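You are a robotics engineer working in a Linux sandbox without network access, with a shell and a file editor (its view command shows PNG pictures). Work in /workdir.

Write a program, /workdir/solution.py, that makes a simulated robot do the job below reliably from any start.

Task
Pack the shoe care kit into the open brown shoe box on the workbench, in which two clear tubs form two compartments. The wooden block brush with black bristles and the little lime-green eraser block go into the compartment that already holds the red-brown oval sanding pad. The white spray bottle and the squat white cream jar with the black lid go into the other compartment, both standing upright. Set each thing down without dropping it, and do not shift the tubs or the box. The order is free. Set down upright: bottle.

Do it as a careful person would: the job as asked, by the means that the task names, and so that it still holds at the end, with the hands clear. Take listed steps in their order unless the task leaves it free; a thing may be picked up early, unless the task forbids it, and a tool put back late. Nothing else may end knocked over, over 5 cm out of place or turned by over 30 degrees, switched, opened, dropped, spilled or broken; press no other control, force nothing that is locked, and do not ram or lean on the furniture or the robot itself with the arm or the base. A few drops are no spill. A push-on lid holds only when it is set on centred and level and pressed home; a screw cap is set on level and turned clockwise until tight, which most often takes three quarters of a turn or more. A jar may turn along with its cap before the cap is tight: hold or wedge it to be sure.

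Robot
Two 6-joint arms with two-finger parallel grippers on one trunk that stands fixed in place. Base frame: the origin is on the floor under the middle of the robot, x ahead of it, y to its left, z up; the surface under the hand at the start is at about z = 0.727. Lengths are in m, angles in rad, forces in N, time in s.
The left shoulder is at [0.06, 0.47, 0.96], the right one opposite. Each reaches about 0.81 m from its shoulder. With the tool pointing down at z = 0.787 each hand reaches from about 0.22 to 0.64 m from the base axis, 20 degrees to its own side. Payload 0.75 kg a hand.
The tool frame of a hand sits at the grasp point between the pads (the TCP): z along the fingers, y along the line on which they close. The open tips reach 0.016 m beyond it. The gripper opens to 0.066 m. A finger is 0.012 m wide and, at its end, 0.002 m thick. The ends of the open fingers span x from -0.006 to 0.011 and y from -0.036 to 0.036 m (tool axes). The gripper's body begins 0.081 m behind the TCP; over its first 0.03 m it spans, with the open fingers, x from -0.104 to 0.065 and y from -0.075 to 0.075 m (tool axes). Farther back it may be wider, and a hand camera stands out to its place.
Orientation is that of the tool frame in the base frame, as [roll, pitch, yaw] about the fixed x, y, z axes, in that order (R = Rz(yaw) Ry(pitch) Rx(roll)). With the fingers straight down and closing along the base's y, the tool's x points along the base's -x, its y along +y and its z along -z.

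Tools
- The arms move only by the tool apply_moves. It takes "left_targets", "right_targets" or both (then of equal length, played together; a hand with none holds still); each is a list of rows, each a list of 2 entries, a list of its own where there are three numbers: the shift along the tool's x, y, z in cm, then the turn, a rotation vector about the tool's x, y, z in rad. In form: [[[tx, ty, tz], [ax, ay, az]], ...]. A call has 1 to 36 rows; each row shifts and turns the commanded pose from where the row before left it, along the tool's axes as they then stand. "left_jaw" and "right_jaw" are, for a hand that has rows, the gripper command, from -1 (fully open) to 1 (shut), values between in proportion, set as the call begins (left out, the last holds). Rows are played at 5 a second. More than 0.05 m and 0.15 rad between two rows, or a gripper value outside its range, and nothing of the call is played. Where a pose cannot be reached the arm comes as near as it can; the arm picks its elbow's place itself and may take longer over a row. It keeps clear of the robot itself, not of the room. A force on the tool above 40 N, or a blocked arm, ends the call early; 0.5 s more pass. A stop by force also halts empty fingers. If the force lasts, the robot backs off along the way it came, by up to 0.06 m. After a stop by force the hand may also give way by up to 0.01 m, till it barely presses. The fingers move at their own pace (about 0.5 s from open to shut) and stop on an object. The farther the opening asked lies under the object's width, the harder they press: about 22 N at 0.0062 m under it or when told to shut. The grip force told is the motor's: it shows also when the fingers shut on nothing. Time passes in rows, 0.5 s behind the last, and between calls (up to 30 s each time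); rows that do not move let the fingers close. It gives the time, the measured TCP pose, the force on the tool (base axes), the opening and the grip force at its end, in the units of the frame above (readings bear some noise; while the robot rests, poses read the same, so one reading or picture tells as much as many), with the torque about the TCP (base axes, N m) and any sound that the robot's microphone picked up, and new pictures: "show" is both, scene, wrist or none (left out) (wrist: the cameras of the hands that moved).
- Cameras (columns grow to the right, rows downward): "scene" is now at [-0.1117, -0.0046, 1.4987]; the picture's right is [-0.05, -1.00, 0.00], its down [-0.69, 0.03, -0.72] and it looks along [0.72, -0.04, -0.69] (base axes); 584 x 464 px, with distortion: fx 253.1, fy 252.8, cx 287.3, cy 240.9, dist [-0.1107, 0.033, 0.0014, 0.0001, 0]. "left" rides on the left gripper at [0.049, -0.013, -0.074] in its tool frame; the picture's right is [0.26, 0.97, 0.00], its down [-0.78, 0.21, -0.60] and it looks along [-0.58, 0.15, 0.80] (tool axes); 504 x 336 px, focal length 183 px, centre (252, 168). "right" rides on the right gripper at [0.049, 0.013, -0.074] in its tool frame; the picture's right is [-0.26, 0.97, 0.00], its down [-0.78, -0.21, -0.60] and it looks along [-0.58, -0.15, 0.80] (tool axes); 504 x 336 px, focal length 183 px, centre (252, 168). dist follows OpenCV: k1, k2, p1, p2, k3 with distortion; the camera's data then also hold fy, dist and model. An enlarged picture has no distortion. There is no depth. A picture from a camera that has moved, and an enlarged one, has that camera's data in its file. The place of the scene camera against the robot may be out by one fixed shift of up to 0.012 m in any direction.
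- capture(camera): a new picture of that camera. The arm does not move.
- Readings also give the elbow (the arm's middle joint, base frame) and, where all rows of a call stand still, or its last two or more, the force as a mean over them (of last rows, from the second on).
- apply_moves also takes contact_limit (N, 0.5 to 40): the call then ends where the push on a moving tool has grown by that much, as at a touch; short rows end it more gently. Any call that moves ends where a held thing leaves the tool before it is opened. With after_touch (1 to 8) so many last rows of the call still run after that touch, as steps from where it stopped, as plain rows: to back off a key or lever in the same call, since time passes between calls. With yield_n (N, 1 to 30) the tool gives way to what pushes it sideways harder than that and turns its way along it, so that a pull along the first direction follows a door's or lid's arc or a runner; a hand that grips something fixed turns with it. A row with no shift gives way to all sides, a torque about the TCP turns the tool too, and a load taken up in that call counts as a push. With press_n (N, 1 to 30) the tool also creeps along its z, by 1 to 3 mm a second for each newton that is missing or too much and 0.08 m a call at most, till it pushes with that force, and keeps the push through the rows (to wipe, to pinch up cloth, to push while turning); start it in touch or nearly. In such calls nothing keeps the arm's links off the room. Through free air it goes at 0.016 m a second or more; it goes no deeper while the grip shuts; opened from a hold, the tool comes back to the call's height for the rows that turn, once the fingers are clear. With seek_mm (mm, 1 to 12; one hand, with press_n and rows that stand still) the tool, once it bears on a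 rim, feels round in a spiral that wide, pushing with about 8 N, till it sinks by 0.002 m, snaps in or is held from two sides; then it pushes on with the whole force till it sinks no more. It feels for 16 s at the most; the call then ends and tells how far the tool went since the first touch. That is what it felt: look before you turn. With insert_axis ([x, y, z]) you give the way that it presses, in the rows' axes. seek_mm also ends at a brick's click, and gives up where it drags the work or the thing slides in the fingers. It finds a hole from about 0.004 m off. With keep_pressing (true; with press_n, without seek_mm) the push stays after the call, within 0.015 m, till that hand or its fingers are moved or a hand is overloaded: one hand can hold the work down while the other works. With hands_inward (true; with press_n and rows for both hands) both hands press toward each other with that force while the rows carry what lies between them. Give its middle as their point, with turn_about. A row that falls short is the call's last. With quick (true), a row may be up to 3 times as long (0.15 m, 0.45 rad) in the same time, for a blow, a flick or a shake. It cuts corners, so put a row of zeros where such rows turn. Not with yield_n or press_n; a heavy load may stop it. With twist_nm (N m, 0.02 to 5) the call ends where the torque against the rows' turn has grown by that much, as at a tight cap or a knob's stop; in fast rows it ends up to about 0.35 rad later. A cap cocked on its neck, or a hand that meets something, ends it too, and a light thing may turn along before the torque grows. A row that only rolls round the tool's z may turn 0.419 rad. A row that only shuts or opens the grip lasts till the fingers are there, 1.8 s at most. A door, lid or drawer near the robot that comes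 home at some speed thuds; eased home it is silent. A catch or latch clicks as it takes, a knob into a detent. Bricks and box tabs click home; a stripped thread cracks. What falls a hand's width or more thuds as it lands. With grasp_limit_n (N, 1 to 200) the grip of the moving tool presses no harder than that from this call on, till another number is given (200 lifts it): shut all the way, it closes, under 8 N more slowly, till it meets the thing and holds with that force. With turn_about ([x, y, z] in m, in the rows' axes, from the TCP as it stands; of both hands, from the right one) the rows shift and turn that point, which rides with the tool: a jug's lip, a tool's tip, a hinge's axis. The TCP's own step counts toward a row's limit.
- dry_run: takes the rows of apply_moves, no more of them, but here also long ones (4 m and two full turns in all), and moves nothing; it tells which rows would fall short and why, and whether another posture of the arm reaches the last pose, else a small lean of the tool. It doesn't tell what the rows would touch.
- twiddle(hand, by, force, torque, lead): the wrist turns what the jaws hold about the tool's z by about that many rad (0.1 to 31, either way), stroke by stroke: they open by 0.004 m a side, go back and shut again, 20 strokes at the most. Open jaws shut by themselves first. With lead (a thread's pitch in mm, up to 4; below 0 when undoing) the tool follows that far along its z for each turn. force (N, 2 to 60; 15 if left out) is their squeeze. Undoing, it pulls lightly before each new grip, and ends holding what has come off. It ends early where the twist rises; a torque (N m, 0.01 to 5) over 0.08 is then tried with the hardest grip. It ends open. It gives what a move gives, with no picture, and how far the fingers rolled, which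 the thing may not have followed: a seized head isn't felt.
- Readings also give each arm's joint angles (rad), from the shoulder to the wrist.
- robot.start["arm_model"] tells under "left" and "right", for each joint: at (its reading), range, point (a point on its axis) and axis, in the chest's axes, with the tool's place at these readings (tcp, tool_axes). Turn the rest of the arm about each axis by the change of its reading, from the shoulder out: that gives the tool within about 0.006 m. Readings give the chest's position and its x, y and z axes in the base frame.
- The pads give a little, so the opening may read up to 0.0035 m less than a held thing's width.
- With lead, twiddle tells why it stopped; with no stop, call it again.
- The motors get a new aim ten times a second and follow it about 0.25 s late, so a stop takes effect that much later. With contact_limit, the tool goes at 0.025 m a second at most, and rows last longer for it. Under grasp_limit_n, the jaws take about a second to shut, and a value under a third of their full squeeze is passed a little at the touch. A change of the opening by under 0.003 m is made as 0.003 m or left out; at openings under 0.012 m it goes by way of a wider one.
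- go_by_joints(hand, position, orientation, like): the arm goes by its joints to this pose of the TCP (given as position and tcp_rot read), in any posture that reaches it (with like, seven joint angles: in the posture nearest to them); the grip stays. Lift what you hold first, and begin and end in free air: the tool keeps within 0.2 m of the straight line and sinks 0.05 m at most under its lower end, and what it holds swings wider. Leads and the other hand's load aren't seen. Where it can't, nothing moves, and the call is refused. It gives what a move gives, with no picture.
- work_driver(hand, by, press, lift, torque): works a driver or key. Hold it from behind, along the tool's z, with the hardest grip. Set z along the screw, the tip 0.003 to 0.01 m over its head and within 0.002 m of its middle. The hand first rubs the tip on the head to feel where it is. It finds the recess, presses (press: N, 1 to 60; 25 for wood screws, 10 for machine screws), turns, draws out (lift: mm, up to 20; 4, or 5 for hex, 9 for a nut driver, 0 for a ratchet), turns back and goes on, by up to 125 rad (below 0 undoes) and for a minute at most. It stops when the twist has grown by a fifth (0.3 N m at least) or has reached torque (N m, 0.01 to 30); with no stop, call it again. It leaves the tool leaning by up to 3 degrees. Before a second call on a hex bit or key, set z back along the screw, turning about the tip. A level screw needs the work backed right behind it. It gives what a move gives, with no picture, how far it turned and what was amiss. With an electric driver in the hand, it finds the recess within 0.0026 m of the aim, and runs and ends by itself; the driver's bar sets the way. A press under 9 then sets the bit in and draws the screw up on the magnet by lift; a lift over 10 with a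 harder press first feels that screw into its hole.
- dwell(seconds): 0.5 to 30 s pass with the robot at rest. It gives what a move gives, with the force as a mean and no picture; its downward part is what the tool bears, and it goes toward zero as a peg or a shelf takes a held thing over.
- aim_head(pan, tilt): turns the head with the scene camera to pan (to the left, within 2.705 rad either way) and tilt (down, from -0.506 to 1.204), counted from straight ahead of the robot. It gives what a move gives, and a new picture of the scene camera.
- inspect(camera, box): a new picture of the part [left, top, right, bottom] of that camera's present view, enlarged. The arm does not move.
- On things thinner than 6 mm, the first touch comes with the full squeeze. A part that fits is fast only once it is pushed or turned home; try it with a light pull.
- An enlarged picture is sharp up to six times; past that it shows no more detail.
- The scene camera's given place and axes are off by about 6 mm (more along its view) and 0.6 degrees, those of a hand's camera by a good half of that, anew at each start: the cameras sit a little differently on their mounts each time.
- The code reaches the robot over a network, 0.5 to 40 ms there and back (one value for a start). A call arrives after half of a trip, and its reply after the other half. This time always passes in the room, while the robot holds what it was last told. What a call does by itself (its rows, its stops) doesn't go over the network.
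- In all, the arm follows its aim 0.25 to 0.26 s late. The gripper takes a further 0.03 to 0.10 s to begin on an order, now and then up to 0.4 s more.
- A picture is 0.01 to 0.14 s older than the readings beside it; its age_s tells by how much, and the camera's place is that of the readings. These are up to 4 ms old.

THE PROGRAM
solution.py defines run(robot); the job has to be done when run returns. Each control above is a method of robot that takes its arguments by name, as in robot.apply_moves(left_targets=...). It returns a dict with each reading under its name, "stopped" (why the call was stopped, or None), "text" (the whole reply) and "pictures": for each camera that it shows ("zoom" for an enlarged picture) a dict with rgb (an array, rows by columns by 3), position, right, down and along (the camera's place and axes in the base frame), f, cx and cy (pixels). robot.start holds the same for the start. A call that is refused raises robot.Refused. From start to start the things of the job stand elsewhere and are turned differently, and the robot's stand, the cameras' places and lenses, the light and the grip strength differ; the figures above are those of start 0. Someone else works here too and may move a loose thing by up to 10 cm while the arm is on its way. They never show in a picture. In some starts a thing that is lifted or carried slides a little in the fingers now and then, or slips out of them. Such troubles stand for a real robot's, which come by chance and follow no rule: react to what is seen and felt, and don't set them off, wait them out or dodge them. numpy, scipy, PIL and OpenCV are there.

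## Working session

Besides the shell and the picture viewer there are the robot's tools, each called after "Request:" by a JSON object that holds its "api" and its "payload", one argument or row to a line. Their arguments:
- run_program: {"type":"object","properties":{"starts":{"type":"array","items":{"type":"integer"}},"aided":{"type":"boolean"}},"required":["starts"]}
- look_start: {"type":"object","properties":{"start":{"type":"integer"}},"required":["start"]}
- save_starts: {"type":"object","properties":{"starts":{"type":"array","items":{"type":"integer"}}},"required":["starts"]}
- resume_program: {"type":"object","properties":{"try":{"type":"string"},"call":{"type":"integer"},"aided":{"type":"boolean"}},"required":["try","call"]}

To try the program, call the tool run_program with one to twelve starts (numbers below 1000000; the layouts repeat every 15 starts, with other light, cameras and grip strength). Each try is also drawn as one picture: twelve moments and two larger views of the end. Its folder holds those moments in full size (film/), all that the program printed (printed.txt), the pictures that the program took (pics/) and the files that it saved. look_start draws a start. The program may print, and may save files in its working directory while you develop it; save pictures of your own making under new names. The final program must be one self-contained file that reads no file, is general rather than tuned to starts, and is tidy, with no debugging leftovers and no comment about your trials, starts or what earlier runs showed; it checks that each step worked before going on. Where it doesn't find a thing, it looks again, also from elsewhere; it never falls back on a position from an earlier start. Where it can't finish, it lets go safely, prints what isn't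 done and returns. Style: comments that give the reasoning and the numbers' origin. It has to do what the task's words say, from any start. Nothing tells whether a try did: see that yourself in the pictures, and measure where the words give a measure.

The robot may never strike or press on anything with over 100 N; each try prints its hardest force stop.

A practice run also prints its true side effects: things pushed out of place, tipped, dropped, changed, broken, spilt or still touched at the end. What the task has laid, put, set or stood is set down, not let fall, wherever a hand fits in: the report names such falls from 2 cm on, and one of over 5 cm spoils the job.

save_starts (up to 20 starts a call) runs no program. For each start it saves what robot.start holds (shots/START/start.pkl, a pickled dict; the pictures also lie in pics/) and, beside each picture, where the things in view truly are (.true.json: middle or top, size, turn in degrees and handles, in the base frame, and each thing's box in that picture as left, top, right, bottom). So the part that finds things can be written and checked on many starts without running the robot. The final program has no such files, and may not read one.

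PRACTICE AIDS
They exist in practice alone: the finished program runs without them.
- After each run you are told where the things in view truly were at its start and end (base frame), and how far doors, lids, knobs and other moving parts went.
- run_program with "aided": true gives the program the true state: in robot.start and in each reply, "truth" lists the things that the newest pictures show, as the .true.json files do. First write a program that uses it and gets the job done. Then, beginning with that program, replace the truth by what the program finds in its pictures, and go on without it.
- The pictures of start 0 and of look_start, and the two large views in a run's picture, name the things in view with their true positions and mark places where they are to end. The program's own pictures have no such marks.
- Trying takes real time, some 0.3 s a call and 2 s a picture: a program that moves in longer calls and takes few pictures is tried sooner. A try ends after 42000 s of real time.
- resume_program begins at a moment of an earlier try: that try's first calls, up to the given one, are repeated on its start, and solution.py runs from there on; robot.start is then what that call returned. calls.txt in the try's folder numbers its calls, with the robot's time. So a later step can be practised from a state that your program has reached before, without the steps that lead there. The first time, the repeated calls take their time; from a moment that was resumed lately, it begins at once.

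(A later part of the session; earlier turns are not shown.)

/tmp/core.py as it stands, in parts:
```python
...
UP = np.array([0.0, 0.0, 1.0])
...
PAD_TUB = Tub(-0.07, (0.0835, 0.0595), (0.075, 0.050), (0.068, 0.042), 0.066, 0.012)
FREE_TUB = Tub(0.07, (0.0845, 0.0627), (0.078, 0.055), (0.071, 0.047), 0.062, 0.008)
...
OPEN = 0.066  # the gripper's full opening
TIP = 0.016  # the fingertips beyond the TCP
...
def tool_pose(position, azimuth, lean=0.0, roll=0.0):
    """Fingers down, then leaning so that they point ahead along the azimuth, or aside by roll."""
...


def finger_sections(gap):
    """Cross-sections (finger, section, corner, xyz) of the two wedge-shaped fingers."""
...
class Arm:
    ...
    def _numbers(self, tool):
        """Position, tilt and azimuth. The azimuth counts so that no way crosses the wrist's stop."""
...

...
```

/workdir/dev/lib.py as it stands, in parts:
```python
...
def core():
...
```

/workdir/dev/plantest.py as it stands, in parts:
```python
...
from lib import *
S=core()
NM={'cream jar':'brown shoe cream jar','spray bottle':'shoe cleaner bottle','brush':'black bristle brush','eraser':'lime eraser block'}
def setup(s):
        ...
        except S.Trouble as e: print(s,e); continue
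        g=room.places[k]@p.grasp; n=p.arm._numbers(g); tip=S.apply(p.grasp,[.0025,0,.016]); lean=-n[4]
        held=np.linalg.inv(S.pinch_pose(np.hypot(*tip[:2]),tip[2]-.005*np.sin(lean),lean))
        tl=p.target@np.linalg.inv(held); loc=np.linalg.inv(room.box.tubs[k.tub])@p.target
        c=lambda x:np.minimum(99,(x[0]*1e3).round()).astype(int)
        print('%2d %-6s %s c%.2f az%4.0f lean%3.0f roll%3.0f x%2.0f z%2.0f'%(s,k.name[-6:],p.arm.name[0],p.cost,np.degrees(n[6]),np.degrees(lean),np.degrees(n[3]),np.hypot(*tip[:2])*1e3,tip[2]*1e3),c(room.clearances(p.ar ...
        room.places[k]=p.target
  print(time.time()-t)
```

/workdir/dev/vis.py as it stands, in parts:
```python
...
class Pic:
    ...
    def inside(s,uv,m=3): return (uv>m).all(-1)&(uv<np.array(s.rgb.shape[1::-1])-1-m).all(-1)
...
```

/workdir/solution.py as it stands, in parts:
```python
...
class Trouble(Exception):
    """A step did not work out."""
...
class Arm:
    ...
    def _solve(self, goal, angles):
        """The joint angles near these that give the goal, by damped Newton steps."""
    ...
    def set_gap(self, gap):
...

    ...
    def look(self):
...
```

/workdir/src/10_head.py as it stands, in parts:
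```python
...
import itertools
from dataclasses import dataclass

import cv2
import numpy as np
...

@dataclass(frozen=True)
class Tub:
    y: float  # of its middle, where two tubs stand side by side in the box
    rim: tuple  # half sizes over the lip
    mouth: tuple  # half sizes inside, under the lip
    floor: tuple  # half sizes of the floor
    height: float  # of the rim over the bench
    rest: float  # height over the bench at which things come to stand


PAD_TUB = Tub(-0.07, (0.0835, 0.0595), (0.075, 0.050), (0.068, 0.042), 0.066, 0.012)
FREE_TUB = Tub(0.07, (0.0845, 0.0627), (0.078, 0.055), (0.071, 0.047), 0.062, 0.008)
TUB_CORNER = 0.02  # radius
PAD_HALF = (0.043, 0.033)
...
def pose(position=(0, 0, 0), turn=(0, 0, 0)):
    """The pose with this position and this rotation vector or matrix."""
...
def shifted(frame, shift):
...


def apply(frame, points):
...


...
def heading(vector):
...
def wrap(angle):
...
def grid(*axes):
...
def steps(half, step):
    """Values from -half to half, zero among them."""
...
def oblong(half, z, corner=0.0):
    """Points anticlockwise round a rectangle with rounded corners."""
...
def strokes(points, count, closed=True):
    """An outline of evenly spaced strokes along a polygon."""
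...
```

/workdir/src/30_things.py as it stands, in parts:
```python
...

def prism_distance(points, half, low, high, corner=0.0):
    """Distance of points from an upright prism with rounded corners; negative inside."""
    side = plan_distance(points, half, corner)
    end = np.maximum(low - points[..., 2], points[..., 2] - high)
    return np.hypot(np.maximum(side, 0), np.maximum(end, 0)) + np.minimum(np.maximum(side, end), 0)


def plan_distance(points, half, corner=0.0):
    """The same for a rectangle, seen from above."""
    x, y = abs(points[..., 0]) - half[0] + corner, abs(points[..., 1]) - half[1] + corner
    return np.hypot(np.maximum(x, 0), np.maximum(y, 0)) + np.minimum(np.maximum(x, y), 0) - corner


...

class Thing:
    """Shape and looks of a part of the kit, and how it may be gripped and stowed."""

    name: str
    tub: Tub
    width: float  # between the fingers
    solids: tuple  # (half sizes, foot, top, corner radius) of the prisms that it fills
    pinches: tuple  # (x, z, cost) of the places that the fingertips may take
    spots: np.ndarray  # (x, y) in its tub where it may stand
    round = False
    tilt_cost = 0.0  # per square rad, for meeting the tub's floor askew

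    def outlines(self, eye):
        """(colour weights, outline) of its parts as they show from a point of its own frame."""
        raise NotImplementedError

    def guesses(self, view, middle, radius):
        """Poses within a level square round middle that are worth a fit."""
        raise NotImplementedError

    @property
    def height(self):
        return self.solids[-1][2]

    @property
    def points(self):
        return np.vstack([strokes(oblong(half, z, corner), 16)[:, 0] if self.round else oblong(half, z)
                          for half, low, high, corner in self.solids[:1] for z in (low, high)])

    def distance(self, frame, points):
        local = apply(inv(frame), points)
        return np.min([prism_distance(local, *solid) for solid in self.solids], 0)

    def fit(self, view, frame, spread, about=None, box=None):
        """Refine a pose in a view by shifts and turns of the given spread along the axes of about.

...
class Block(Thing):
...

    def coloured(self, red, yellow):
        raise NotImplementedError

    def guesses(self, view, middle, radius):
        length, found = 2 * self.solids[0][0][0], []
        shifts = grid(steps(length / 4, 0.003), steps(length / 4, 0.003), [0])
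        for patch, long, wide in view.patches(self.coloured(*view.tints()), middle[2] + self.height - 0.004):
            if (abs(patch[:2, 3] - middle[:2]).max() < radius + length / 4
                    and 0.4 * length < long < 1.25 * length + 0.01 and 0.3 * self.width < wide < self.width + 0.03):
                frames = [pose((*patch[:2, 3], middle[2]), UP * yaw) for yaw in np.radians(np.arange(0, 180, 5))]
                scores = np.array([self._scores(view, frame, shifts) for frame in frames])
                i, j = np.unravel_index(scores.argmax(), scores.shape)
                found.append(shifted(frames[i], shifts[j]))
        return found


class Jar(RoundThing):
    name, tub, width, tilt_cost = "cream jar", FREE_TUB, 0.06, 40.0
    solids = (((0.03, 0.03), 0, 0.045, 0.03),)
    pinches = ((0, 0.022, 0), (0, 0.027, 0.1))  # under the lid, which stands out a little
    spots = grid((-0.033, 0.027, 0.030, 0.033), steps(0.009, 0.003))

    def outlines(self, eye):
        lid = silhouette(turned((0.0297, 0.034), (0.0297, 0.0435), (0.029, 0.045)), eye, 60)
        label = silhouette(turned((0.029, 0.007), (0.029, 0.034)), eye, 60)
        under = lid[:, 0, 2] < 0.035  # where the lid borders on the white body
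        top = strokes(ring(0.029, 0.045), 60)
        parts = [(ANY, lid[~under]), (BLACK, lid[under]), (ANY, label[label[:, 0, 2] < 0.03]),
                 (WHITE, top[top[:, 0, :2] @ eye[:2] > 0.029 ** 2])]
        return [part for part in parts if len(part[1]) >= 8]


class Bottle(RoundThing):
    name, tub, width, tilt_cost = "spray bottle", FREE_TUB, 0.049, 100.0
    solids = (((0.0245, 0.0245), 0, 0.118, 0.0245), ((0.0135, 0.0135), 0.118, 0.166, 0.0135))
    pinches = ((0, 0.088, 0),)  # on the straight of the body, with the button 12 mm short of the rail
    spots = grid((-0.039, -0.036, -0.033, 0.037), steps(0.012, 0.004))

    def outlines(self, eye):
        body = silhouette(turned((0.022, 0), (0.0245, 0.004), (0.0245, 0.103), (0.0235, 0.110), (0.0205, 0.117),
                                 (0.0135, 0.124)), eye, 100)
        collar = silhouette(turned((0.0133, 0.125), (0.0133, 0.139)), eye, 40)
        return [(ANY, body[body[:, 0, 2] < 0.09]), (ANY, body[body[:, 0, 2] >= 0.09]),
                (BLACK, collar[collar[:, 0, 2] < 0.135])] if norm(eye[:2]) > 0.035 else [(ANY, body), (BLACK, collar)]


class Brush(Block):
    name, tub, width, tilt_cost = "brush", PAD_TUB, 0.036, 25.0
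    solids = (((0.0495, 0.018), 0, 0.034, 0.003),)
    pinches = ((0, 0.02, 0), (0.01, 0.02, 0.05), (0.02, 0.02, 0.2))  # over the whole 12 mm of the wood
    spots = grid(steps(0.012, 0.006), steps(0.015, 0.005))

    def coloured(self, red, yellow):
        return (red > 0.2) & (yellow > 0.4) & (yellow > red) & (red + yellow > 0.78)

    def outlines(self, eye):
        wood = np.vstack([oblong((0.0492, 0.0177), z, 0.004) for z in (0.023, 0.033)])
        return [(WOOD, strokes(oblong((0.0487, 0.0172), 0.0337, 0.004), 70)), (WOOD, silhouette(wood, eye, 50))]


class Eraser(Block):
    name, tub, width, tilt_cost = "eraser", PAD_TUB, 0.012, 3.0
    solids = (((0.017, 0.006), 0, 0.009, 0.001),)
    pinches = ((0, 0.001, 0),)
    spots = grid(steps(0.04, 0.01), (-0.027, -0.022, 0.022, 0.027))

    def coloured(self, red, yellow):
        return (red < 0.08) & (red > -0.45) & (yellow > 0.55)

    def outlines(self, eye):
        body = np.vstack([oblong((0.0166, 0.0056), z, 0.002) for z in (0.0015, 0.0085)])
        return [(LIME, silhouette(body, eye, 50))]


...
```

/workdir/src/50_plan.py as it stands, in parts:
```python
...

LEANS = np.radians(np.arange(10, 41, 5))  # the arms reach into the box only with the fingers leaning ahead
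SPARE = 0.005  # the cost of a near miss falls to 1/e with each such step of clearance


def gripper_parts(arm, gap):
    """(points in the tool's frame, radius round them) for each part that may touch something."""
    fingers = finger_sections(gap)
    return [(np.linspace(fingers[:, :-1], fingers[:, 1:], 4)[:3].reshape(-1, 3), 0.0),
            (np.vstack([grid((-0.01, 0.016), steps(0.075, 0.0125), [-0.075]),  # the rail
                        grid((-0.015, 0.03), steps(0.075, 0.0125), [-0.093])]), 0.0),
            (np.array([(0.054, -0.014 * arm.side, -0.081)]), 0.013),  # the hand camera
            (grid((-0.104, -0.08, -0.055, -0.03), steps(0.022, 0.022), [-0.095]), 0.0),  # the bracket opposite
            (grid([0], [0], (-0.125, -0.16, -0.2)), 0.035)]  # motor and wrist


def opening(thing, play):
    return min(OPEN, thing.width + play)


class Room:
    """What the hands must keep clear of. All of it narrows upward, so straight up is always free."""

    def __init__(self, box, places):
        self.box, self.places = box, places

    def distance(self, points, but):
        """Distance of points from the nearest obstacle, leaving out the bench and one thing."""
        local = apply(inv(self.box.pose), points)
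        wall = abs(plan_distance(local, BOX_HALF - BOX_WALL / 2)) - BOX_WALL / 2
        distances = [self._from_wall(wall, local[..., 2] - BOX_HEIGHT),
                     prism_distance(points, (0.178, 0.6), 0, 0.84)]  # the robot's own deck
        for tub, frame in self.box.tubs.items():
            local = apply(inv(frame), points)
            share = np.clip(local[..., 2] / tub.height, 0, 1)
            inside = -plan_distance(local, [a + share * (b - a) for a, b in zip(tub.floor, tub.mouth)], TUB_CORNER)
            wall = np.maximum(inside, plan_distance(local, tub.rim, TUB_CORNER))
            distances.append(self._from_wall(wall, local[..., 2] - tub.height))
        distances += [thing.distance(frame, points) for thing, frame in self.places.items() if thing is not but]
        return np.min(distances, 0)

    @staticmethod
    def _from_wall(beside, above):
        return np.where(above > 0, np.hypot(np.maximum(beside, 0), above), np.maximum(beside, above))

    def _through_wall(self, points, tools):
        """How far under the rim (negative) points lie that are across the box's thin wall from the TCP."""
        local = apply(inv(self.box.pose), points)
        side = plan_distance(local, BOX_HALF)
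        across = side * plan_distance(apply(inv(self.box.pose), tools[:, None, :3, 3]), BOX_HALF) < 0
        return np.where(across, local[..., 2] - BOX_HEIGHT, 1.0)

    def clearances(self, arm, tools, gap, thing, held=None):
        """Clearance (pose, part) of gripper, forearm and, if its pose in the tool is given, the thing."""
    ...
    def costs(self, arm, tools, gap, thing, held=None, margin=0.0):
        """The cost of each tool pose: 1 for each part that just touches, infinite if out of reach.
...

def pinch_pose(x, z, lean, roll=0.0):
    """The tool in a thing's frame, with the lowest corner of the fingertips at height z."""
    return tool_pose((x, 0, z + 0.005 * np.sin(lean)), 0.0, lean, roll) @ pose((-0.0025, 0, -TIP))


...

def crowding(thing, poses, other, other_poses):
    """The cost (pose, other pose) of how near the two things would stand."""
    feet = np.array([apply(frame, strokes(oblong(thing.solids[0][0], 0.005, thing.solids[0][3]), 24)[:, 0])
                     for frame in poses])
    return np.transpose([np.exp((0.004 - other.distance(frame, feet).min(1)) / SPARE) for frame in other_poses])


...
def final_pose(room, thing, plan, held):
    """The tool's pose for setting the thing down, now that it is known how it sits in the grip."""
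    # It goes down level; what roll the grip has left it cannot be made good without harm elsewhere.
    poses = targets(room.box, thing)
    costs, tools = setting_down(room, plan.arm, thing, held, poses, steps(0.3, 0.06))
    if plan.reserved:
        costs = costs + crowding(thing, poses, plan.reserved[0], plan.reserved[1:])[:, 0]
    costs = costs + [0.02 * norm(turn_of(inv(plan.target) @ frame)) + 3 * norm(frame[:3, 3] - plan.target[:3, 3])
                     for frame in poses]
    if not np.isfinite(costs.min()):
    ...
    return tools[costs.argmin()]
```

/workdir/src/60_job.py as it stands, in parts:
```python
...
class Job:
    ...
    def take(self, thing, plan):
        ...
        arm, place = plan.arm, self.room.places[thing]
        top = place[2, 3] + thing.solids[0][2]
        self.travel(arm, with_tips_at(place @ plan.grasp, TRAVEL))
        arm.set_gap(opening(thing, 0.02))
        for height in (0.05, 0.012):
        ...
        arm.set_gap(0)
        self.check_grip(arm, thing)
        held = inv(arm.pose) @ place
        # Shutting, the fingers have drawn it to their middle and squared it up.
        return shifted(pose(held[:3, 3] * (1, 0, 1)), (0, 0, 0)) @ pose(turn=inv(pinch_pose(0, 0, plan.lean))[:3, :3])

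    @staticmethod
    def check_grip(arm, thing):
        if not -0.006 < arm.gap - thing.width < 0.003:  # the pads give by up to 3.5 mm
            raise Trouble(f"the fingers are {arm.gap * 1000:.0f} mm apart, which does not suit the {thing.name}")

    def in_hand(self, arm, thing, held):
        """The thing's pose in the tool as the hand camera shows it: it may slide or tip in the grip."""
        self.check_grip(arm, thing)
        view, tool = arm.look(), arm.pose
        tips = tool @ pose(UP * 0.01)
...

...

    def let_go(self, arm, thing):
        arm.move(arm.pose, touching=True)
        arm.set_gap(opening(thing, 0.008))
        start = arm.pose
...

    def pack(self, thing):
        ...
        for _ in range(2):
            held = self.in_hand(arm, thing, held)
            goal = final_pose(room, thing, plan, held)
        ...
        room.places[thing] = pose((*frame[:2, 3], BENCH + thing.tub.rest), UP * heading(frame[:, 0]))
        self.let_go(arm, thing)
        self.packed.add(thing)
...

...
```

```bash
cd /workdir && python - <<'EOF'
s=open('src/30_things.py').read()
old=s[s.index("    @property\n    def points(self):"):s.index("    def distance(self, frame, points):")]
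new='''    @property
    def points(self):
        """Points round its foot and along the foot's middle: what meets the tub or a neighbour first."""
        half, _, _, corner = self.solids[0]
        edge = strokes(oblong(half, 0, corner), int(sum(half) / 0.0025))[:, 0]  # at most 1 cm apart
        return edge if self.round else np.vstack([edge, oblong(half, 0), grid(steps(half[0] - 0.005, 0.01), [0], [0])])

'''
s=s.replace(old,new)
s=s.replace("prism_distance(local, *solid) for solid in self.solids","prism_distance(local, half, high, corner) for half, _, high, corner in self.solids")
old=s[s.index("def prism_distance"):s.index("def plan_distance")]
new='''def prism_distance(points, half, top, corner=0.0):
    """Distance of points from an upright prism with rounded corners and no foot; negative inside."""
    return from_edge(plan_distance(points, half, corner), points[..., 2] - top)


def from_edge(a, b):
    """Distance from a square edge, given the distances from its two faces."""
    return np.hypot(np.maximum(a, 0), np.maximum(b, 0)) + np.minimum(np.maximum(a, b), 0)


'''
s=s.replace(old,new)
s=s.replace('''    x, y = abs(points[..., 0]) - half[0] + corner, abs(points[..., 1]) - half[1] + corner
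    return np.hypot(np.maximum(x, 0), np.maximum(y, 0)) + np.minimum(np.maximum(x, y), 0) - corner
''','''    return from_edge(abs(points[..., 0]) - half[0] + corner, abs(points[..., 1]) - half[1] + corner) - corner
''')
open('src/30_things.py','w').write(s)
s=open('src/50_plan.py').read()
s=s.replace("prism_distance(points, (0.178, 0.6), 0, 0.84)","prism_distance(points, (0.178, 0.6), 0.84)").replace("self._from_wall(","from_edge(")
s=s.replace(s[s.index("    @staticmethod\n    def _from_wall"):s.index("    def _through_wall")],"")
s=s.replace('''    feet = np.array([apply(frame, strokes(oblong(thing.solids[0][0], 0.005, thing.solids[0][3]), 24)[:, 0])
                     for frame in poses])
''','''    feet = np.array([apply(frame, thing.points) for frame in poses])
''')
s=s.replace("np.exp((0.004 - other.distance(frame, feet).min(1)) / SPARE)","np.exp(-other.distance(frame, feet).min(1) / SPARE)")
open('src/50_plan.py','w').write(s)
s=open('src/30_things.py').read()
s=s.replace("    @property\n    def points","    @cached_property\n    def points")
open('src/30_things.py','w').write(s)
s=open('src/10_head.py').read()
s=s.replace("from dataclasses import dataclass\n","from dataclasses import dataclass\nfrom functools import cached_property\n")
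open('src/10_head.py','w').write(s)
EOF
cat > /tmp/p2.py <<'EOF'
import sys,time,itertools; sys.path.insert(0,'/workdir/dev')
from plantest import *
from numpy.linalg import inv
J,E,B,O=S.KIT
def opts(room,arms,thing,poses,pinches,tips):
    best=np.full(len(poses),np.inf); info=[None]*len(poses)
    yaws=np.radians([0,180]); rolls=np.radians(S.steps(12,6))
    for arm,lean,(x,z,pc) in itertools.product(arms,S.LEANS,pinches):
        ch=S.grid(yaws,rolls); gr=np.array([S.pose(turn=S.UP*y)@S.pinch_pose(x,z,lean,r) for y,r in ch]); tools=room.places[thing]@gr
        tw=S.wrap(S.heading(tools[:,:2,1].T)-np.pi/2-S.heading(room.places[thing][:3,3]-arm.shoulder))
        tk=(room.costs(arm,tools,S.opening(thing,.02),thing,margin=.006)+3*ch[:,1]**2+.02*tw**2+.5*lean**2+pc).min()
        if not np.isfinite(tk): continue
        held=inv(S.pinch_pose(x,z,lean))
        for r,t in tips:
            tip=S.pose(turn=(r,t,0)); tip=S.shifted(tip,-S.UP*S.apply(tip,thing.points)[:,2].min()); tl=poses@tip@inv(held)
            c=tk+room.costs(arm,tl,S.opening(thing,.006),thing,held)+thing.tilt_cost*(r*r+t*t)
            for i in np.flatnonzero(c<best): best[i]=c[i]; info[i]=(arm,lean,x,r,t,tl[i],held,tk)
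    return best,info
for s in map(int,sys.argv[2:]):
    arms,room=setup(s); tub=room.box.tubs[S.PAD_TUB]; t0=time.time()
    mk=lambda g:np.array([tub@S.pose((x,y,.012),S.UP*np.radians(a)) for x,y,a in g])
    def flt(th,P): return P[np.array([room.distance(S.apply(p,th.points),th).min() for p in P])>.003]
    PE=flt(E,mk(S.grid((-.042,-.035,-.025,-.012,0,.012,.025,.035,.042),(-.027,-.022,-.015,0,.015,.022,.027),np.arange(0,360,15)))); PB=flt(B,mk(S.grid(S.steps(.018,.006),S.steps(.015,.005),S.steps(30,6))))
    m=sys.argv[1]
    ce,ie=opts(room,arms,E,PE,[(0,.001,0)]+([(-.008,.001,.05)] if 'p' in m else []),[(r,0) for r in ((-.2,0,.2) if 'r' in m else (0,))])
    cb,ib=opts(room,arms,B,PB,B.pinches+(((-.01,.02,.05),(-.02,.02,.2)) if 'q' in m else ()),[(r,0) for r in ((-.1,0,.1) if 'b' in m else (0,))])
    C=np.add.outer(ce,cb)+S.crowding(E,PE,B,PB); i,j=np.unravel_index(C.argmin(),C.shape)
    o='%2d %.2f gap %2.0f'%(s,C.min(),1e3*B.distance(PB[j],S.apply(PE[i],E.points)).min())
    for th,P,(arm,lean,x,r,t,tl,held,tk) in((E,PE[i],ie[i]),(B,PB[j],ib[j])):
        l=inv(tub)@P; o+=' | %s tk%.1f L%2.0f x%3.0f r%4.1f (%3.0f %3.0f %4.0f) %s'%(arm.name[0],tk,np.degrees(lean),x*1e3,r,*l[:2,3]*1e3,np.degrees(S.heading(l[:,0])),np.minimum(99,room.clearances(arm,tl[None],S.opening(th,.006),th,held)[0][[1,2,3,6]]*1e3).round().astype(int))
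    print(o,'%.0fs'%(time.time()-t0))
EOF
for m in - pq pqr pqrb; do echo == $m; python /tmp/p2.py $m 0 1 2 3 9 10 11; done
```

```text
== -
 0 3.36 gap  4 | r tk0.8 L10 x  0 r 0.0 (-42  15  150) [ 0 10 26 10] | r tk0.1 L10 x 10 r 0.0 ( 12   0   30) [ 8 13 36  3] 1s
 1 2.27 gap  8 | r tk0.1 L20 x  0 r 0.0 ( 42  15    0) [ 0 17 18 10] | r tk0.1 L10 x 10 r 0.0 (-12   0  -30) [ 8 20 27  3] 1s
 2 2.96 gap  4 | r tk0.9 L20 x  0 r 0.0 ( 42 -15  -45) [ 7 11  9 11] | r tk0.1 L10 x 10 r 0.0 (-12   0   30) [ 8 13 14  3] 2s
 3 2.41 gap  7 | l tk0.2 L35 x  0 r 0.0 ( 42 -22  -30) [ 4 12 12  7] | r tk0.1 L15 x 10 r 0.0 ( -6   0   30) [ 7 11 11  3] 1s
 9 4.15 gap  4 | l tk0.2 L25 x  0 r 0.0 ( 42 -22  -45) [ 5 17 12  5] | r tk0.4 L30 x 20 r 0.0 (  0   0   30) [4 0 9 3] 1s
10 2.48 gap  7 | l tk0.3 L35 x  0 r 0.0 ( 42 -22  -30) [ 4 12 12  7] | r tk0.1 L15 x 10 r 0.0 ( -6   0   30) [ 7 11 11  3] 2s
11 3.18 gap  6 | r tk0.4 L40 x  0 r 0.0 ( 42 -15  -15) [7 3 8 9] | r tk0.1 L15 x 10 r 0.0 (-12   0   30) [ 7 11  6  3] 1s
== pq
 0 3.36 gap  4 | r tk0.8 L10 x  0 r 0.0 (-42  15  150) [ 0 10 26 10] | r tk0.1 L10 x 10 r 0.0 ( 12   0   30) [ 8 13 36  3] 2s
 1 2.04 gap  4 | r tk0.1 L15 x -8 r 0.0 ( 42  15   45) [10  5 20 11] | r tk0.1 L10 x 10 r 0.0 (-12   0  -30) [ 8 20 27  3] 2s
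 2 2.60 gap 10 | r tk0.8 L20 x -8 r 0.0 ( 42 -22  -45) [ 8 17  9  5] | r tk0.1 L10 x 10 r 0.0 (-12   0   30) [ 8 13 14  3] 2s
 3 2.41 gap  7 | l tk0.2 L35 x  0 r 0.0 ( 42 -22  -30) [ 4 12 12  7] | r tk0.1 L15 x 10 r 0.0 ( -6   0   30) [ 7 11 11  3] 2s
 9 3.95 gap  4 | l tk0.2 L20 x -8 r 0.0 ( 42 -22  -45) [ 8 17 16  5] | r tk0.4 L30 x 20 r 0.0 (  0   0   30) [4 0 9 3] 2s
10 2.48 gap  7 | l tk0.3 L35 x  0 r 0.0 ( 42 -22  -30) [ 4 12 12  7] | r tk0.1 L15 x 10 r 0.0 ( -6   0   30) [ 7 11 11  3] 2s
11 3.15 gap  6 | r tk0.2 L30 x -8 r 0.0 ( 42 -15  -15) [ 7  1 11  9] | r tk0.1 L15 x 10 r 0.0 (-12   0   30) [ 7 11  6  3] 2s
== pqr
 0 2.57 gap  8 | r tk0.8 L10 x  0 r 0.2 ( 42  15  -30) [ 3 10 24 10] | r tk0.1 L10 x 10 r 0.0 ( -6   0  -24) [ 8 19 29  7] 3s
 1 1.78 gap  5 | r tk0.1 L15 x -8 r-0.2 ( 42  15   60) [11 18 14 11] | r tk0.1 L10 x 10 r 0.0 (-12   0  -30) [ 8 20 27  3] 4s
 2 2.18 gap  6 | r tk0.7 L25 x -8 r-0.2 ( 42 -22  -15) [10 15 11  9] | r tk0.1 L10 x 10 r 0.0 ( -6   0   24) [ 8 13 18  7] 4s
 3 2.17 gap  9 | l tk0.2 L30 x -8 r-0.2 ( 42 -22  -15) [11 10  9  9] | r tk0.1 L15 x 10 r 0.0 ( -6   0   30) [ 7 11 11  3] 3s
 9 3.71 gap  6 | l tk0.2 L20 x -8 r-0.2 ( 42 -22  -15) [ 8 14 27  9] | r tk0.4 L30 x 20 r 0.0 (  0   0   30) [4 0 9 3] 3s
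10 2.24 gap  9 | l tk0.3 L30 x -8 r-0.2 ( 42 -22  -15) [11 10  9  9] | r tk0.1 L15 x 10 r 0.0 ( -6   0   30) [ 7 11 11  3] 3s
11 2.44 gap  5 | r tk0.1 L20 x -8 r 0.2 ( 35  22    0) [ 3  4 19 15] | r tk0.1 L25 x 10 r 0.0 (  6  -5  -12) [ 7  9 12 10] 3s
== pqrb
 0 2.57 gap  8 | r tk0.8 L10 x  0 r 0.2 ( 42  15  -30) [ 3 10 24 10] | r tk0.1 L10 x 10 r 0.0 ( -6   0  -24) [ 8 19 29  7] 4s
 1 1.78 gap  5 | r tk0.1 L15 x -8 r-0.2 ( 42  15   60) [11 18 14 11] | r tk0.1 L10 x 10 r 0.0 (-12   0  -30) [ 8 20 27  3] 5s
 2 2.18 gap  6 | r tk0.7 L25 x -8 r-0.2 ( 42 -22  -15) [10 15 11  9] | r tk0.1 L10 x 10 r 0.0 ( -6   0   24) [ 8 13 18  7] 5s
 3 2.17 gap  9 | l tk0.2 L30 x -8 r-0.2 ( 42 -22  -15) [11 10  9  9] | r tk0.1 L15 x 10 r 0.0 ( -6   0   30) [ 7 11 11  3] 4s
 9 3.61 gap  1 | l tk0.2 L20 x -8 r-0.2 ( 42 -22  -15) [ 8 14 27  9] | r tk0.4 L35 x 20 r-0.1 (  6   0   24) [5 4 6 7] 4s
10 2.24 gap  9 | l tk0.3 L30 x -8 r-0.2 ( 42 -22  -15) [11 10  9  9] | r tk0.1 L15 x 10 r 0.0 ( -6   0   30) [ 7 11 11  3] 4s
11 2.44 gap  5 | r tk0.1 L20 x -8 r 0.2 ( 35  22    0) [ 3  4 19 15] | r tk0.1 L25 x 10 r 0.0 (  6  -5  -12) [ 7  9 12 10] 3s
```

```bash
cd /workdir && python - <<'EOF'
s=open('src/30_things.py').read()
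s=s.replace('''class Thing:
    """Shape and looks''','''@dataclass(frozen=True)
class Pinch:
    """A place on a thing for the fingertips."""

    width: float  # between the fingers
    z: float
    ahead: float = 0.0  # of the thing's middle
    yaw: float = 0.0  # at zero the fingers close across the thing's length
    cost: float = 0.0


class Thing:
    """Shape and looks''')
s=s.replace('''    width: float  # between the fingers
    solids: tuple  # (half sizes, foot, top, corner radius) of the prisms that it fills
    pinches: tuple  # (x, z, cost) of the places that the fingertips may take
    spots: np.ndarray  # (x, y) in its tub where it may stand
    round = False
''','''    solids: tuple  # (half sizes, top, corner radius) of the prisms that it fills, the widest first
    pinches: tuple
    spots: np.ndarray  # (x, y, yaw in degrees) in its tub where it may stand
    round = False
''')
s=s.replace("return self.solids[-1][2]","return self.solids[-1][1]").replace("half, _, _, corner = self.solids[0]","half, _, corner = self.solids[0]").replace("for half, _, high, corner in self.solids","for solid in self.solids").replace("prism_distance(local, half, high, corner)","prism_distance(local, *solid)")
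s=s.replace("length, found = 2 * self.solids[0][0][0], []","(length, width), found = np.multiply(2, self.solids[0][0]), []").replace("0.3 * self.width < wide < self.width + 0.03","0.3 * width < wide < width + 0.03")
def rep(a,b,new):
    global s
    i=s.index(a); j=s.index(b,i); s=s[:i]+new+s[j:]
rep('    name, tub, width, tilt_cost = "cream jar"','\n    def outlines','''    name, tub, tilt_cost = "cream jar", FREE_TUB, 40.0
    solids = (((0.03, 0.03), 0.045, 0.03),)
    pinches = (Pinch(0.058, 0.022), Pinch(0.058, 0.027, cost=0.1))  # under the lid, which stands out a little
    spots = grid((-0.033, 0.027, 0.030, 0.033), steps(0.009, 0.003), range(0, 360, 10))
''')
rep('    name, tub, width, tilt_cost = "spray bottle"','\n    def outlines','''    name, tub, tilt_cost = "spray bottle", FREE_TUB, 100.0
    solids = (((0.0245, 0.0245), 0.118, 0.0245), ((0.0135, 0.0135), 0.166, 0.0135))
    pinches = (Pinch(0.049, 0.088),)  # on the straight of the body, with the button 12 mm short of the rail
    spots = grid((-0.039, -0.036, -0.033, 0.037), steps(0.012, 0.004), range(0, 360, 10))
''')
rep('    name, tub, width, tilt_cost = "brush"','\n    def coloured','''    name, tub, tilt_cost = "brush", PAD_TUB, 12.0
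    solids = (((0.0495, 0.018), 0.034, 0.003),)
    # Over the whole 12 mm of the wood. The farther from the middle, the more its weight twists it.
    pinches = (Pinch(0.036, 0.021), Pinch(0.036, 0.021, 0.01, cost=0.05), Pinch(0.036, 0.021, 0.02, cost=0.3))
    spots = grid(steps(0.012, 0.006), steps(0.012, 0.004), grid((0, 180), steps(24, 6)).sum(1))
''')
rep('    name, tub, width, tilt_cost = "eraser"','\n    def coloured','''    name, tub, tilt_cost = "eraser", PAD_TUB, 3.0
    solids = (((0.017, 0.006), 0.009, 0.001),)
    # Held by its ends it can be laid close along the tub's side, which leaves most room for the brush.
    pinches = (Pinch(0.034, 0.0, yaw=np.pi / 2), Pinch(0.012, 0.0, -0.006))
    spots = grid(steps(0.042, 0.014), (-0.027, -0.021, 0.021, 0.027), range(0, 360, 15))
''')
open('src/30_things.py','w').write(s)

s=open('src/50_plan.py').read()
rep('def opening(','class Room','')
s=s.replace('''each such step of clearance
''','''each such step of clearance
TAKE_PLAY, RELEASE_PLAY = 0.02, 0.007  # how much wider than a thing the fingers open, on the bench and in the tub
''')
s=s.replace("fingers = finger_sections(gap)","fingers = finger_sections(min(gap, OPEN))")
rep('def pinch_pose(','def crowding(','''def pinch_pose(pinch, lean, yaw=0.0, roll=0.0):
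    """The tool in a thing's frame, with the lowest corner of the fingertips at the pinch's height."""
    z = pinch.z + 0.005 * np.sin(lean) + pinch.width / 2 * abs(np.sin(roll))
    return (pose(turn=UP * (pinch.yaw + yaw)) @ tool_pose((pinch.ahead, 0, z), 0.0, lean, roll)
            @ pose((-0.0025, 0, -TIP)))


@dataclass
class Plan:
    cost: float
    arm: Arm
    pinch: Pinch
    lean: float
    grasp: np.ndarray  # the tool in the thing's frame as it takes hold
    target: np.ndarray  # the thing's pose in its tub
    reserved: tuple = ()  # the thing that joins it later, and the pose that is left for that


def targets(box, thing):
    return np.array([box.tubs[thing.tub] @ pose((x, y, thing.tub.rest), UP * np.radians(yaw))
                     for x, y, yaw in thing.spots])


def setting_down(room, arm, thing, pinch, held, poses, tilts=(0.0,)):
    """(costs, tool poses) for setting a thing, held so in the tool, down at each of these poses.

    Where that helps, it may meet the floor tilted about the line between the fingers, and a
    block rolled toward one finger; it then comes down flat as they open.
    """
    across, options = inv(held)[:3, 1], []
    for tilt, roll in grid(tilts, [0] if thing.round else steps(0.2, 0.1)):
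        askew = pose(turn=across * tilt + np.cross(across, UP) * roll)
        askew = shifted(askew, -UP * apply(askew, thing.points)[:, 2].min())
        tools = poses @ askew @ inv(held)
        costs = room.costs(arm, tools, pinch.width + RELEASE_PLAY, thing, held)
        options.append((costs + thing.tilt_cost * (tilt ** 2 + roll ** 2), tools))
    costs, tools = map(np.array, zip(*options))
    best = costs.argmin(0), np.arange(len(poses))
    return costs[best], tools[best]


def plans(room, arms, thing):
    """The cheapest plan for each pose in the tub that the thing can be brought to."""
    poses, place, best = targets(room.box, thing), room.places[thing], {}
    # (yaw, roll) of the grasp; a block that is taken with some roll squares up as the fingers shut.
    choices = np.radians(grid(range(0, 360, 10), [0]) if thing.round else grid((0, 180), steps(12, 6)))
    for arm, lean, pinch in itertools.product(arms, LEANS, thing.pinches):
        grasps = np.array([pinch_pose(pinch, lean, *choice) for choice in choices])
        tools = place @ grasps
        # On the open bench there is room to keep farther away; turning the wrist far costs a little.
        twist = wrap(heading(tools[:, :2, 1].T) - np.pi / 2 - heading(place[:3, 3] - arm.shoulder))
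        taking = (room.costs(arm, tools, pinch.width + TAKE_PLAY, thing, margin=0.005)
                  + 6 * choices[:, 1] ** 2 + 0.02 * twist ** 2 + 0.5 * lean ** 2 + pinch.cost)
        if not np.isfinite(taking.min()):
            continue
        costs = taking.min() + setting_down(room, arm, thing, pinch, inv(pinch_pose(pinch, lean)), poses)[0]
        for i in np.flatnonzero(np.isfinite(costs)):
            if i not in best or costs[i] < best[i].cost:
                best[i] = Plan(costs[i], arm, pinch, lean, grasps[taking.argmin()], poses[i])
    return list(best.values())


''')
s=s.replace("setting_down(room, plan.arm, thing, held,","setting_down(room, plan.arm, thing, plan.pinch, held,").replace("    # It goes down level; what roll the grip has left it cannot be made good without harm elsewhere.\n","")
s=s.replace("np.arange(10, 41, 5)","np.arange(5, 41, 5)")
open('src/50_plan.py','w').write(s)

s=open('dev/plantest.py').read()
i=s.index("        g=room.places[k]@p.grasp"); j=s.index("        room.places[k]=p.target")
s=s[:i]+'''        g=room.places[k]@p.grasp; n=p.arm._numbers(g)
        held=np.linalg.inv(S.pinch_pose(p.pinch,p.lean)); tl=S.final_pose(room,k,p,held); loc=np.linalg.inv(room.box.tubs[k.tub])@tl@held
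        c=lambda x:np.minimum(99,(x[0]*1e3).round()).astype(int)
        if not k.round or ALL: print('%2d %-6s %s c%.2f az%4.0f lean%3.0f roll%3.0f w%2.0f x%2.0f'%(s,k.name[-6:],p.arm.name[0],p.cost,np.degrees(n[6]),np.degrees(p.lean),np.degrees(n[3]),p.pinch.width*1e3,p.pinch.ahead*1e3),c(room.clearances(p.arm,g[None],p.pinch.width+.02,k)).min(),'->',(loc[:2,3]*1e3).round().astype(int),'%.0f tilt %.0f'%(np.degrees(S.heading(loc[:,0])),np.degrees(np.arccos(min(1,loc[2,2])))),c(room.clearances(p.arm,tl[None],p.pinch.width+.007,k,held))[[1,2,3,6]])
'''+s[j:]
s=s.replace("S=core()","S=core(); import os; ALL=os.environ.get('ALL')")
open('dev/plantest.py','w').write(s)
EOF
python dev/plantest.py 0 1 2 3 4 5 6 7 8 9 10 11 12 13 14
```

```text
 0 eraser r c0.41 az 139 lean 15 roll -0 w34 x 0 24 -> [ 0 27] -0 tilt 3 [11 17 20 10]
 0 brush  r c0.46 az  32 lean 10 roll  0 w36 x 0 49 -> [ 0 -8] 0 tilt 6 [ 9 24 15 11]
 1 eraser r c0.35 az  57 lean 15 roll -0 w34 x 0 31 -> [ 0 27] -0 tilt 3 [11 17 20 10]
 1 brush  r c0.46 az  21 lean 10 roll -0 w36 x 0 86 -> [ 0 -8] 0 tilt 6 [ 9 24 15 11]
 2 eraser r c0.56 az 194 lean 15 roll  0 w34 x 0 17 -> [ 0 27] -0 tilt 3 [11 17 20 10]
 2 brush  r c0.41 az  66 lean  5 roll  0 w36 x 0 58 -> [-6 -8] 180 tilt 6 [ 9 25 31 11]
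 3 eraser r c0.70 az  74 lean 20 roll -0 w34 x 0 30 -> [14 27] 0 tilt 12 [12 11 12 11]
 3 brush  r c0.99 az  53 lean 25 roll -0 w36 x10 96 -> [12 -8] 0 tilt 7 [ 8 15  9  8]
 4 eraser r c0.35 az  47 lean 15 roll  0 w34 x 0 34 -> [ 0 27] -0 tilt 3 [11 17 20 10]
 4 brush  r c0.47 az  -8 lean 10 roll -0 w36 x 0 50 -> [ 0 -8] 0 tilt 6 [ 9 24 15 11]
 5 eraser r c0.34 az  83 lean 10 roll -0 w34 x 0 33 -> [ 0 27] -0 tilt 3 [11 17 17 11]
 5 brush  r c0.55 az  73 lean  5 roll  6 w36 x 0 18 -> [-6 -8] 180 tilt 6 [ 9 25 31 11]
 6 eraser r c1.00 az  92 lean 15 roll-12 w34 x 0 10 -> [ 0 27] -0 tilt 3 [11 17 20 10]
 6 brush  r c0.52 az  86 lean 15 roll -0 w36 x10 63 -> [ 6 -8] -0 tilt 6 [ 9 21 21 11]
 7 eraser r c0.35 az  61 lean 15 roll  0 w34 x 0 30 -> [ 0 27] -0 tilt 3 [11 17 20 10]
 7 brush  r c0.51 az 129 lean 10 roll  0 w36 x 0 52 -> [ 0 -8] 0 tilt 6 [ 9 24 15 11]
 8 eraser r c0.38 az  84 lean 15 roll  0 w34 x 0 22 -> [ 0 27] -0 tilt 3 [11 17 20 10]
 8 brush  r c0.54 az 134 lean 10 roll  0 w36 x 0 32 -> [ 0 -8] 0 tilt 6 [ 9 24 15 11]
 9 eraser l c1.05 az -89 lean 20 roll -6 w34 x 0 14 -> [ 28 -27] 180 tilt 11 [11  9  7 10]
 9 brush  r c2.26 az 139 lean 35 roll -0 w36 x20 63 -> [12 12] -0 tilt 9 [5 6 5 9]
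10 eraser r c0.70 az  44 lean 20 roll  0 w34 x 0 31 -> [14 27] 0 tilt 12 [12 11 12 11]
10 brush  r c0.99 az  51 lean 25 roll  0 w36 x10 99 -> [12 -8] 0 tilt 7 [ 8 15  9  8]
11 eraser r c0.79 az 121 lean 20 roll  0 w34 x 0 18 -> [ 0 27] 0 tilt 6 [12  8  8 10]
11 brush  r c0.97 az  42 lean 25 roll  0 w36 x10 42 -> [ 6 -8] 12 tilt 7 [ 8 19 10  8]
12 eraser r c0.40 az 142 lean 15 roll  0 w34 x 0 32 -> [ 0 27] -0 tilt 3 [11 17 20 10]
12 brush  r c0.52 az 141 lean 10 roll  0 w36 x 0 39 -> [ 0 -8] 0 tilt 6 [ 9 24 15 11]
13 eraser r c0.39 az -16 lean 15 roll -0 w34 x 0 27 -> [ 0 27] -0 tilt 3 [11 17 20 10]
13 brush  r c0.50 az 116 lean 10 roll -0 w36 x 0 78 -> [ 0 -8] 0 tilt 6 [ 9 24 15 11]
14 eraser r c0.35 az  46 lean 15 roll  0 w34 x 0 32 -> [ 0 27] -0 tilt 3 [11 17 20 10]
14 brush  r c0.65 az  17 lean 10 roll  6 w36 x 0 18 -> [ 0 -8] 0 tilt 6 [ 9 24 15 11]
12.866512298583984
```

```bash
cd /workdir && python - <<'EOF'
s=open('src/60_job.py').read()
s=s.replace("thing.solids[0][2]","thing.solids[0][1]")
s=s.replace("arm.set_gap(opening(thing, 0.02))","arm.set_gap(plan.pinch.width + TAKE_PLAY)")
s=s.replace("arm.set_gap(opening(thing, 0.008))","arm.set_gap(pinch.width + RELEASE_PLAY)")
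s=s.replace("def let_go(self, arm, thing):","def let_go(self, arm, pinch):").replace("self.let_go(arm, thing)","self.let_go(arm, plan.pinch)")
s=s.replace("self.check_grip(arm, thing)","self.check_grip(thing, plan)").replace('''def check_grip(arm, thing):
        if not -0.006 < arm.gap - thing.width < 0.003:''','''def check_grip(thing, plan):
        arm = plan.arm
        if not -0.006 < arm.gap - plan.pinch.width < 0.003:''')
s=s.replace('''        held = inv(arm.pose) @ place
        # Shutting, the fingers have drawn it to their middle and squared it up.
        return shifted(pose(held[:3, 3] * (1, 0, 1)), (0, 0, 0)) @ pose(turn=inv(pinch_pose(0, 0, plan.lean))[:3, :3])
''','''        # Shutting, the fingers have drawn it to their middle and squared it up.
        return shifted(inv(pinch_pose(plan.pinch, plan.lean)), (inv(arm.pose) @ grasp)[:3, 3] * (1, 0, 1))
''')
s=s.replace("def in_hand(self, arm, thing, held):","def in_hand(self, thing, plan, held):").replace("view, tool = arm.look(), arm.pose","view, tool = plan.arm.look(), plan.arm.pose").replace("self.in_hand(arm, thing, held)","self.in_hand(thing, plan, held)")
open('src/60_job.py','w').write(s)
EOF
cat > dev/logtail.py <<'EOF'


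import pickle, sys, time, traceback
np.set_printoptions(precision=4,suppress=True,linewidth=200)
EV=[]; STATE={'n':0,'truth':{},'fresh':[],'t':0}; VIEWS=[]
def _who(d=2):
    f=sys._getframe(d); o=[]
    while f and len(o)<4:
        if f.f_code.co_name[0] not in '<_' and f.f_code.co_name not in('run','w'): o.append(f.f_code.co_name)
        f=f.f_back
    return o
def ev(kind,**k): EV.append(dict(kind=kind,n=STATE['n'],t=STATE['t'],who=_who(),**k))
class _Spy:
    def __init__(s,r): s.r=r; s.start={k:v for k,v in r.start.items() if k!='truth'}; s.Refused=r.Refused; STATE['truth'].update({t['name']:t for t in r.start.get('truth',[])})
    def __getattr__(s,n):
        def w(**k):
            o=getattr(s.r,n)(**k); STATE['n']+=1; STATE['t']=o.get('t',STATE['t'])
            tr=o.pop('truth',None) or []
            if o.get('pictures'): STATE['fresh']=[t['name'] for t in tr]
            STATE['truth']={**STATE['truth'],**{t['name']:t for t in tr}}
            extra=[l for l in o.get('text','').split('\n') if n=='apply_moves' and not l.startswith(('t:','left_','right_','chest','head','left joints','right joints'))]
            ev('call',name=n,args=k,reply={a:b for a,b in o.items() if a not in('pictures','text')},extra=extra)
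            return o
        return w
def _vid(v):
    for i,(u,_,_) in enumerate(VIEWS):
        if u is v: return i
def _wrap(owner,name,after):
    f=owner[name] if isinstance(owner,dict) else getattr(owner,name)
    def w(*a,**k):
        r=f(*a,**k); after(r,*a,**k); return r
    if isinstance(owner,dict): owner[name]=w
    else: setattr(owner,name,w)
def _view(r,s,*a,**k): VIEWS.append((r,STATE['truth'],STATE['fresh'])); ev('view',view=len(VIEWS)-1,cam=getattr(s,'name','head'),tool=getattr(s,'pose',None),angles=getattr(s,'angles',None),gap=getattr(s,'gap',None))
_wrap(Arm,'look',_view); _wrap(Head,'view',_view)
_wrap(Thing,'best_fit',lambda r,s,v,*a,**k:ev('fit',thing=s.name,view=_vid(v),frame=r[0],q=r[1]))
_wrap(Thing,'fit',lambda r,s,v,*a,**k:STATE.setdefault('fits',[]).append(r[1]))
def _ih(r,s,th,plan,held,*a,**k): ev('inhand',thing=th.name,view=len(VIEWS)-1,frame=plan.arm.pose@r,held=r,before=held,nominal=inv(pinch_pose(plan.pinch,plan.lean)),q=max(STATE['fits'][-27:]))
_wrap(Job,'in_hand',_ih)
_wrap(Arm,'move',lambda r,s,*g,**k:ev('move',arm=s.name,goal=g[-1],pose=s.pose,lag=s.lag,drag=s.drag,angles=s.angles,cmd=s._solve(s.command,s.angles),gap=s.gap,opts=k))
_wrap(Arm,'set_gap',lambda r,s,g,**k:ev('gap',arm=s.name,want=g,gap=s.gap,pose=s.pose))
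_wrap(Arm,'calibrate',lambda r,s,*a,**k:ev('cal',arm=s.name,q=r,errors=s.errors))
_wrap(Box,'__init__',lambda r,s,*a,**k:ev('box',pose=s.pose,tubs=list(s.tubs.values()),truth=STATE['truth']))
_wrap(globals(),'fit_box',lambda r,v,*a,**k:ev('fitbox',frame=r[0],q=r[2],view=_vid(v)))
_wrap(globals(),'choose',lambda r,room,arms,th,*a,**k:ev('plan',thing=th.name,arm=r.arm.name,cost=r.cost,lean=r.lean,pinch=dict(r.pinch.__dict__),target=r.target))
_ti=Trouble.__init__
def _tr(s,*a): _ti(s,*a); ev('trouble',text=str(a[0]))
Trouble.__init__=_tr
_run=run
def run(robot):
    t=time.process_time()
    try: _run(_Spy(robot))
    finally:
        print('robot time %.0f s, %d calls, cpu %.0f s'%(STATE['t'],STATE['n'],time.process_time()-t))
        pickle.dump(dict(start=robot.start,ev=EV,views=[({k:x for k,x in v.__dict__.items() if k in('rgb','f','centre','pose','hidden')},t,f) for v,t,f in VIEWS]),open('log.pkl','wb'))
EOF
cat > dev/build.sh <<'EOF'
cd /workdir; cat src/*.py > solution.py; [ "$1" = clean ] || cat dev/logtail.py $1 >> solution.py; python -c "import solution"; rm -rf __pycache__
EOF
bash dev/build.sh
```

```text
(no output)
```

Request:
{"api": "run_program", "payload": {
  "starts": [0],
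  "aided": true
}}

```text
start 0: the program ran to its end; ended at 330 s after 207 calls; force stops 1, the hardest at 40 N; side effects: cleaner was dropped, not set down; picture: runs/006_start0/film.png
truly, at the start (base frame, m): brown shoe cream jar middle [0.45, 0.24, 0.748], turned -90.0 degrees; suds box top [0.5, 0.07, 0.735], turned -90.0 degrees; black bristle brush middle [0.464, -0.261, 0.744], turned 32.0 degrees; rinse box top [0.5, -0.07, 0.735], turned -90.0 degrees; lime eraser block middle [0.254, -0.202, 0.731], turned -131.0 degrees; shoe cleaner bottle middle [0.297, 0.087, 0.796], turned 90.0 degrees; shoe cleaner spray button middle [0.297, 0.087, 0.886], slid to -0.0 (shut 0.0, open 0.006); shoe cleaner spray top middle [0.297, 0.087, 0.863], turned 90.0 degrees; cream jar lid middle [0.45, 0.24, 0.766], turned -90.0 degrees; soapy water box middle [0.5, 0.07, 0.76], turned -90.0 degrees; brown shoe box middle [0.5, 0.0, 0.78], turned -90.0 degrees; rinse water box middle [0.5, -0.07, 0.762], turned -90.0 degrees; oval sanding pad middle [0.5, -0.07, 0.737], turned -90.0 degrees
truly, at the end (base frame, m): brown shoe cream jar middle [0.533, 0.064, 0.756], turned -82.0 degrees; suds box top [0.499, 0.07, 0.735], turned -90.0 degrees; black bristle brush middle [0.511, -0.078, 0.756], turned -1.0 degrees; lime eraser block middle [0.501, -0.038, 0.744], turned 180.0 degrees; shoe cleaner bottle middle [0.441, 0.104, 0.806], turned 167.0 degrees; brown shoe box lid middle [0.34, -0.53, 0.742], turned -90.0 degrees; black trainer middle [0.533, -0.45, 0.779], turned 90.0 degrees
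truly, parts that move: shoe cleaner spray button slides from 0 (shut) to 6 (open) mm: -0 at the start, -0 to -0 on the way, -0 at the end; sneaker tongue turns from 0 (shut) to 115 (open) degrees: 6 at the start, 6 to 6 on the way, 6 at the end
the left arm was stopped: stopped in row 6 (left hand): the force on the tool passed its limit at 40 N (the readings are from after the stop); the commanded pose is now the measured one
no hand reaches both the spray bottle and its tub
robot time 330 s, 207 calls, cpu 46 s
```

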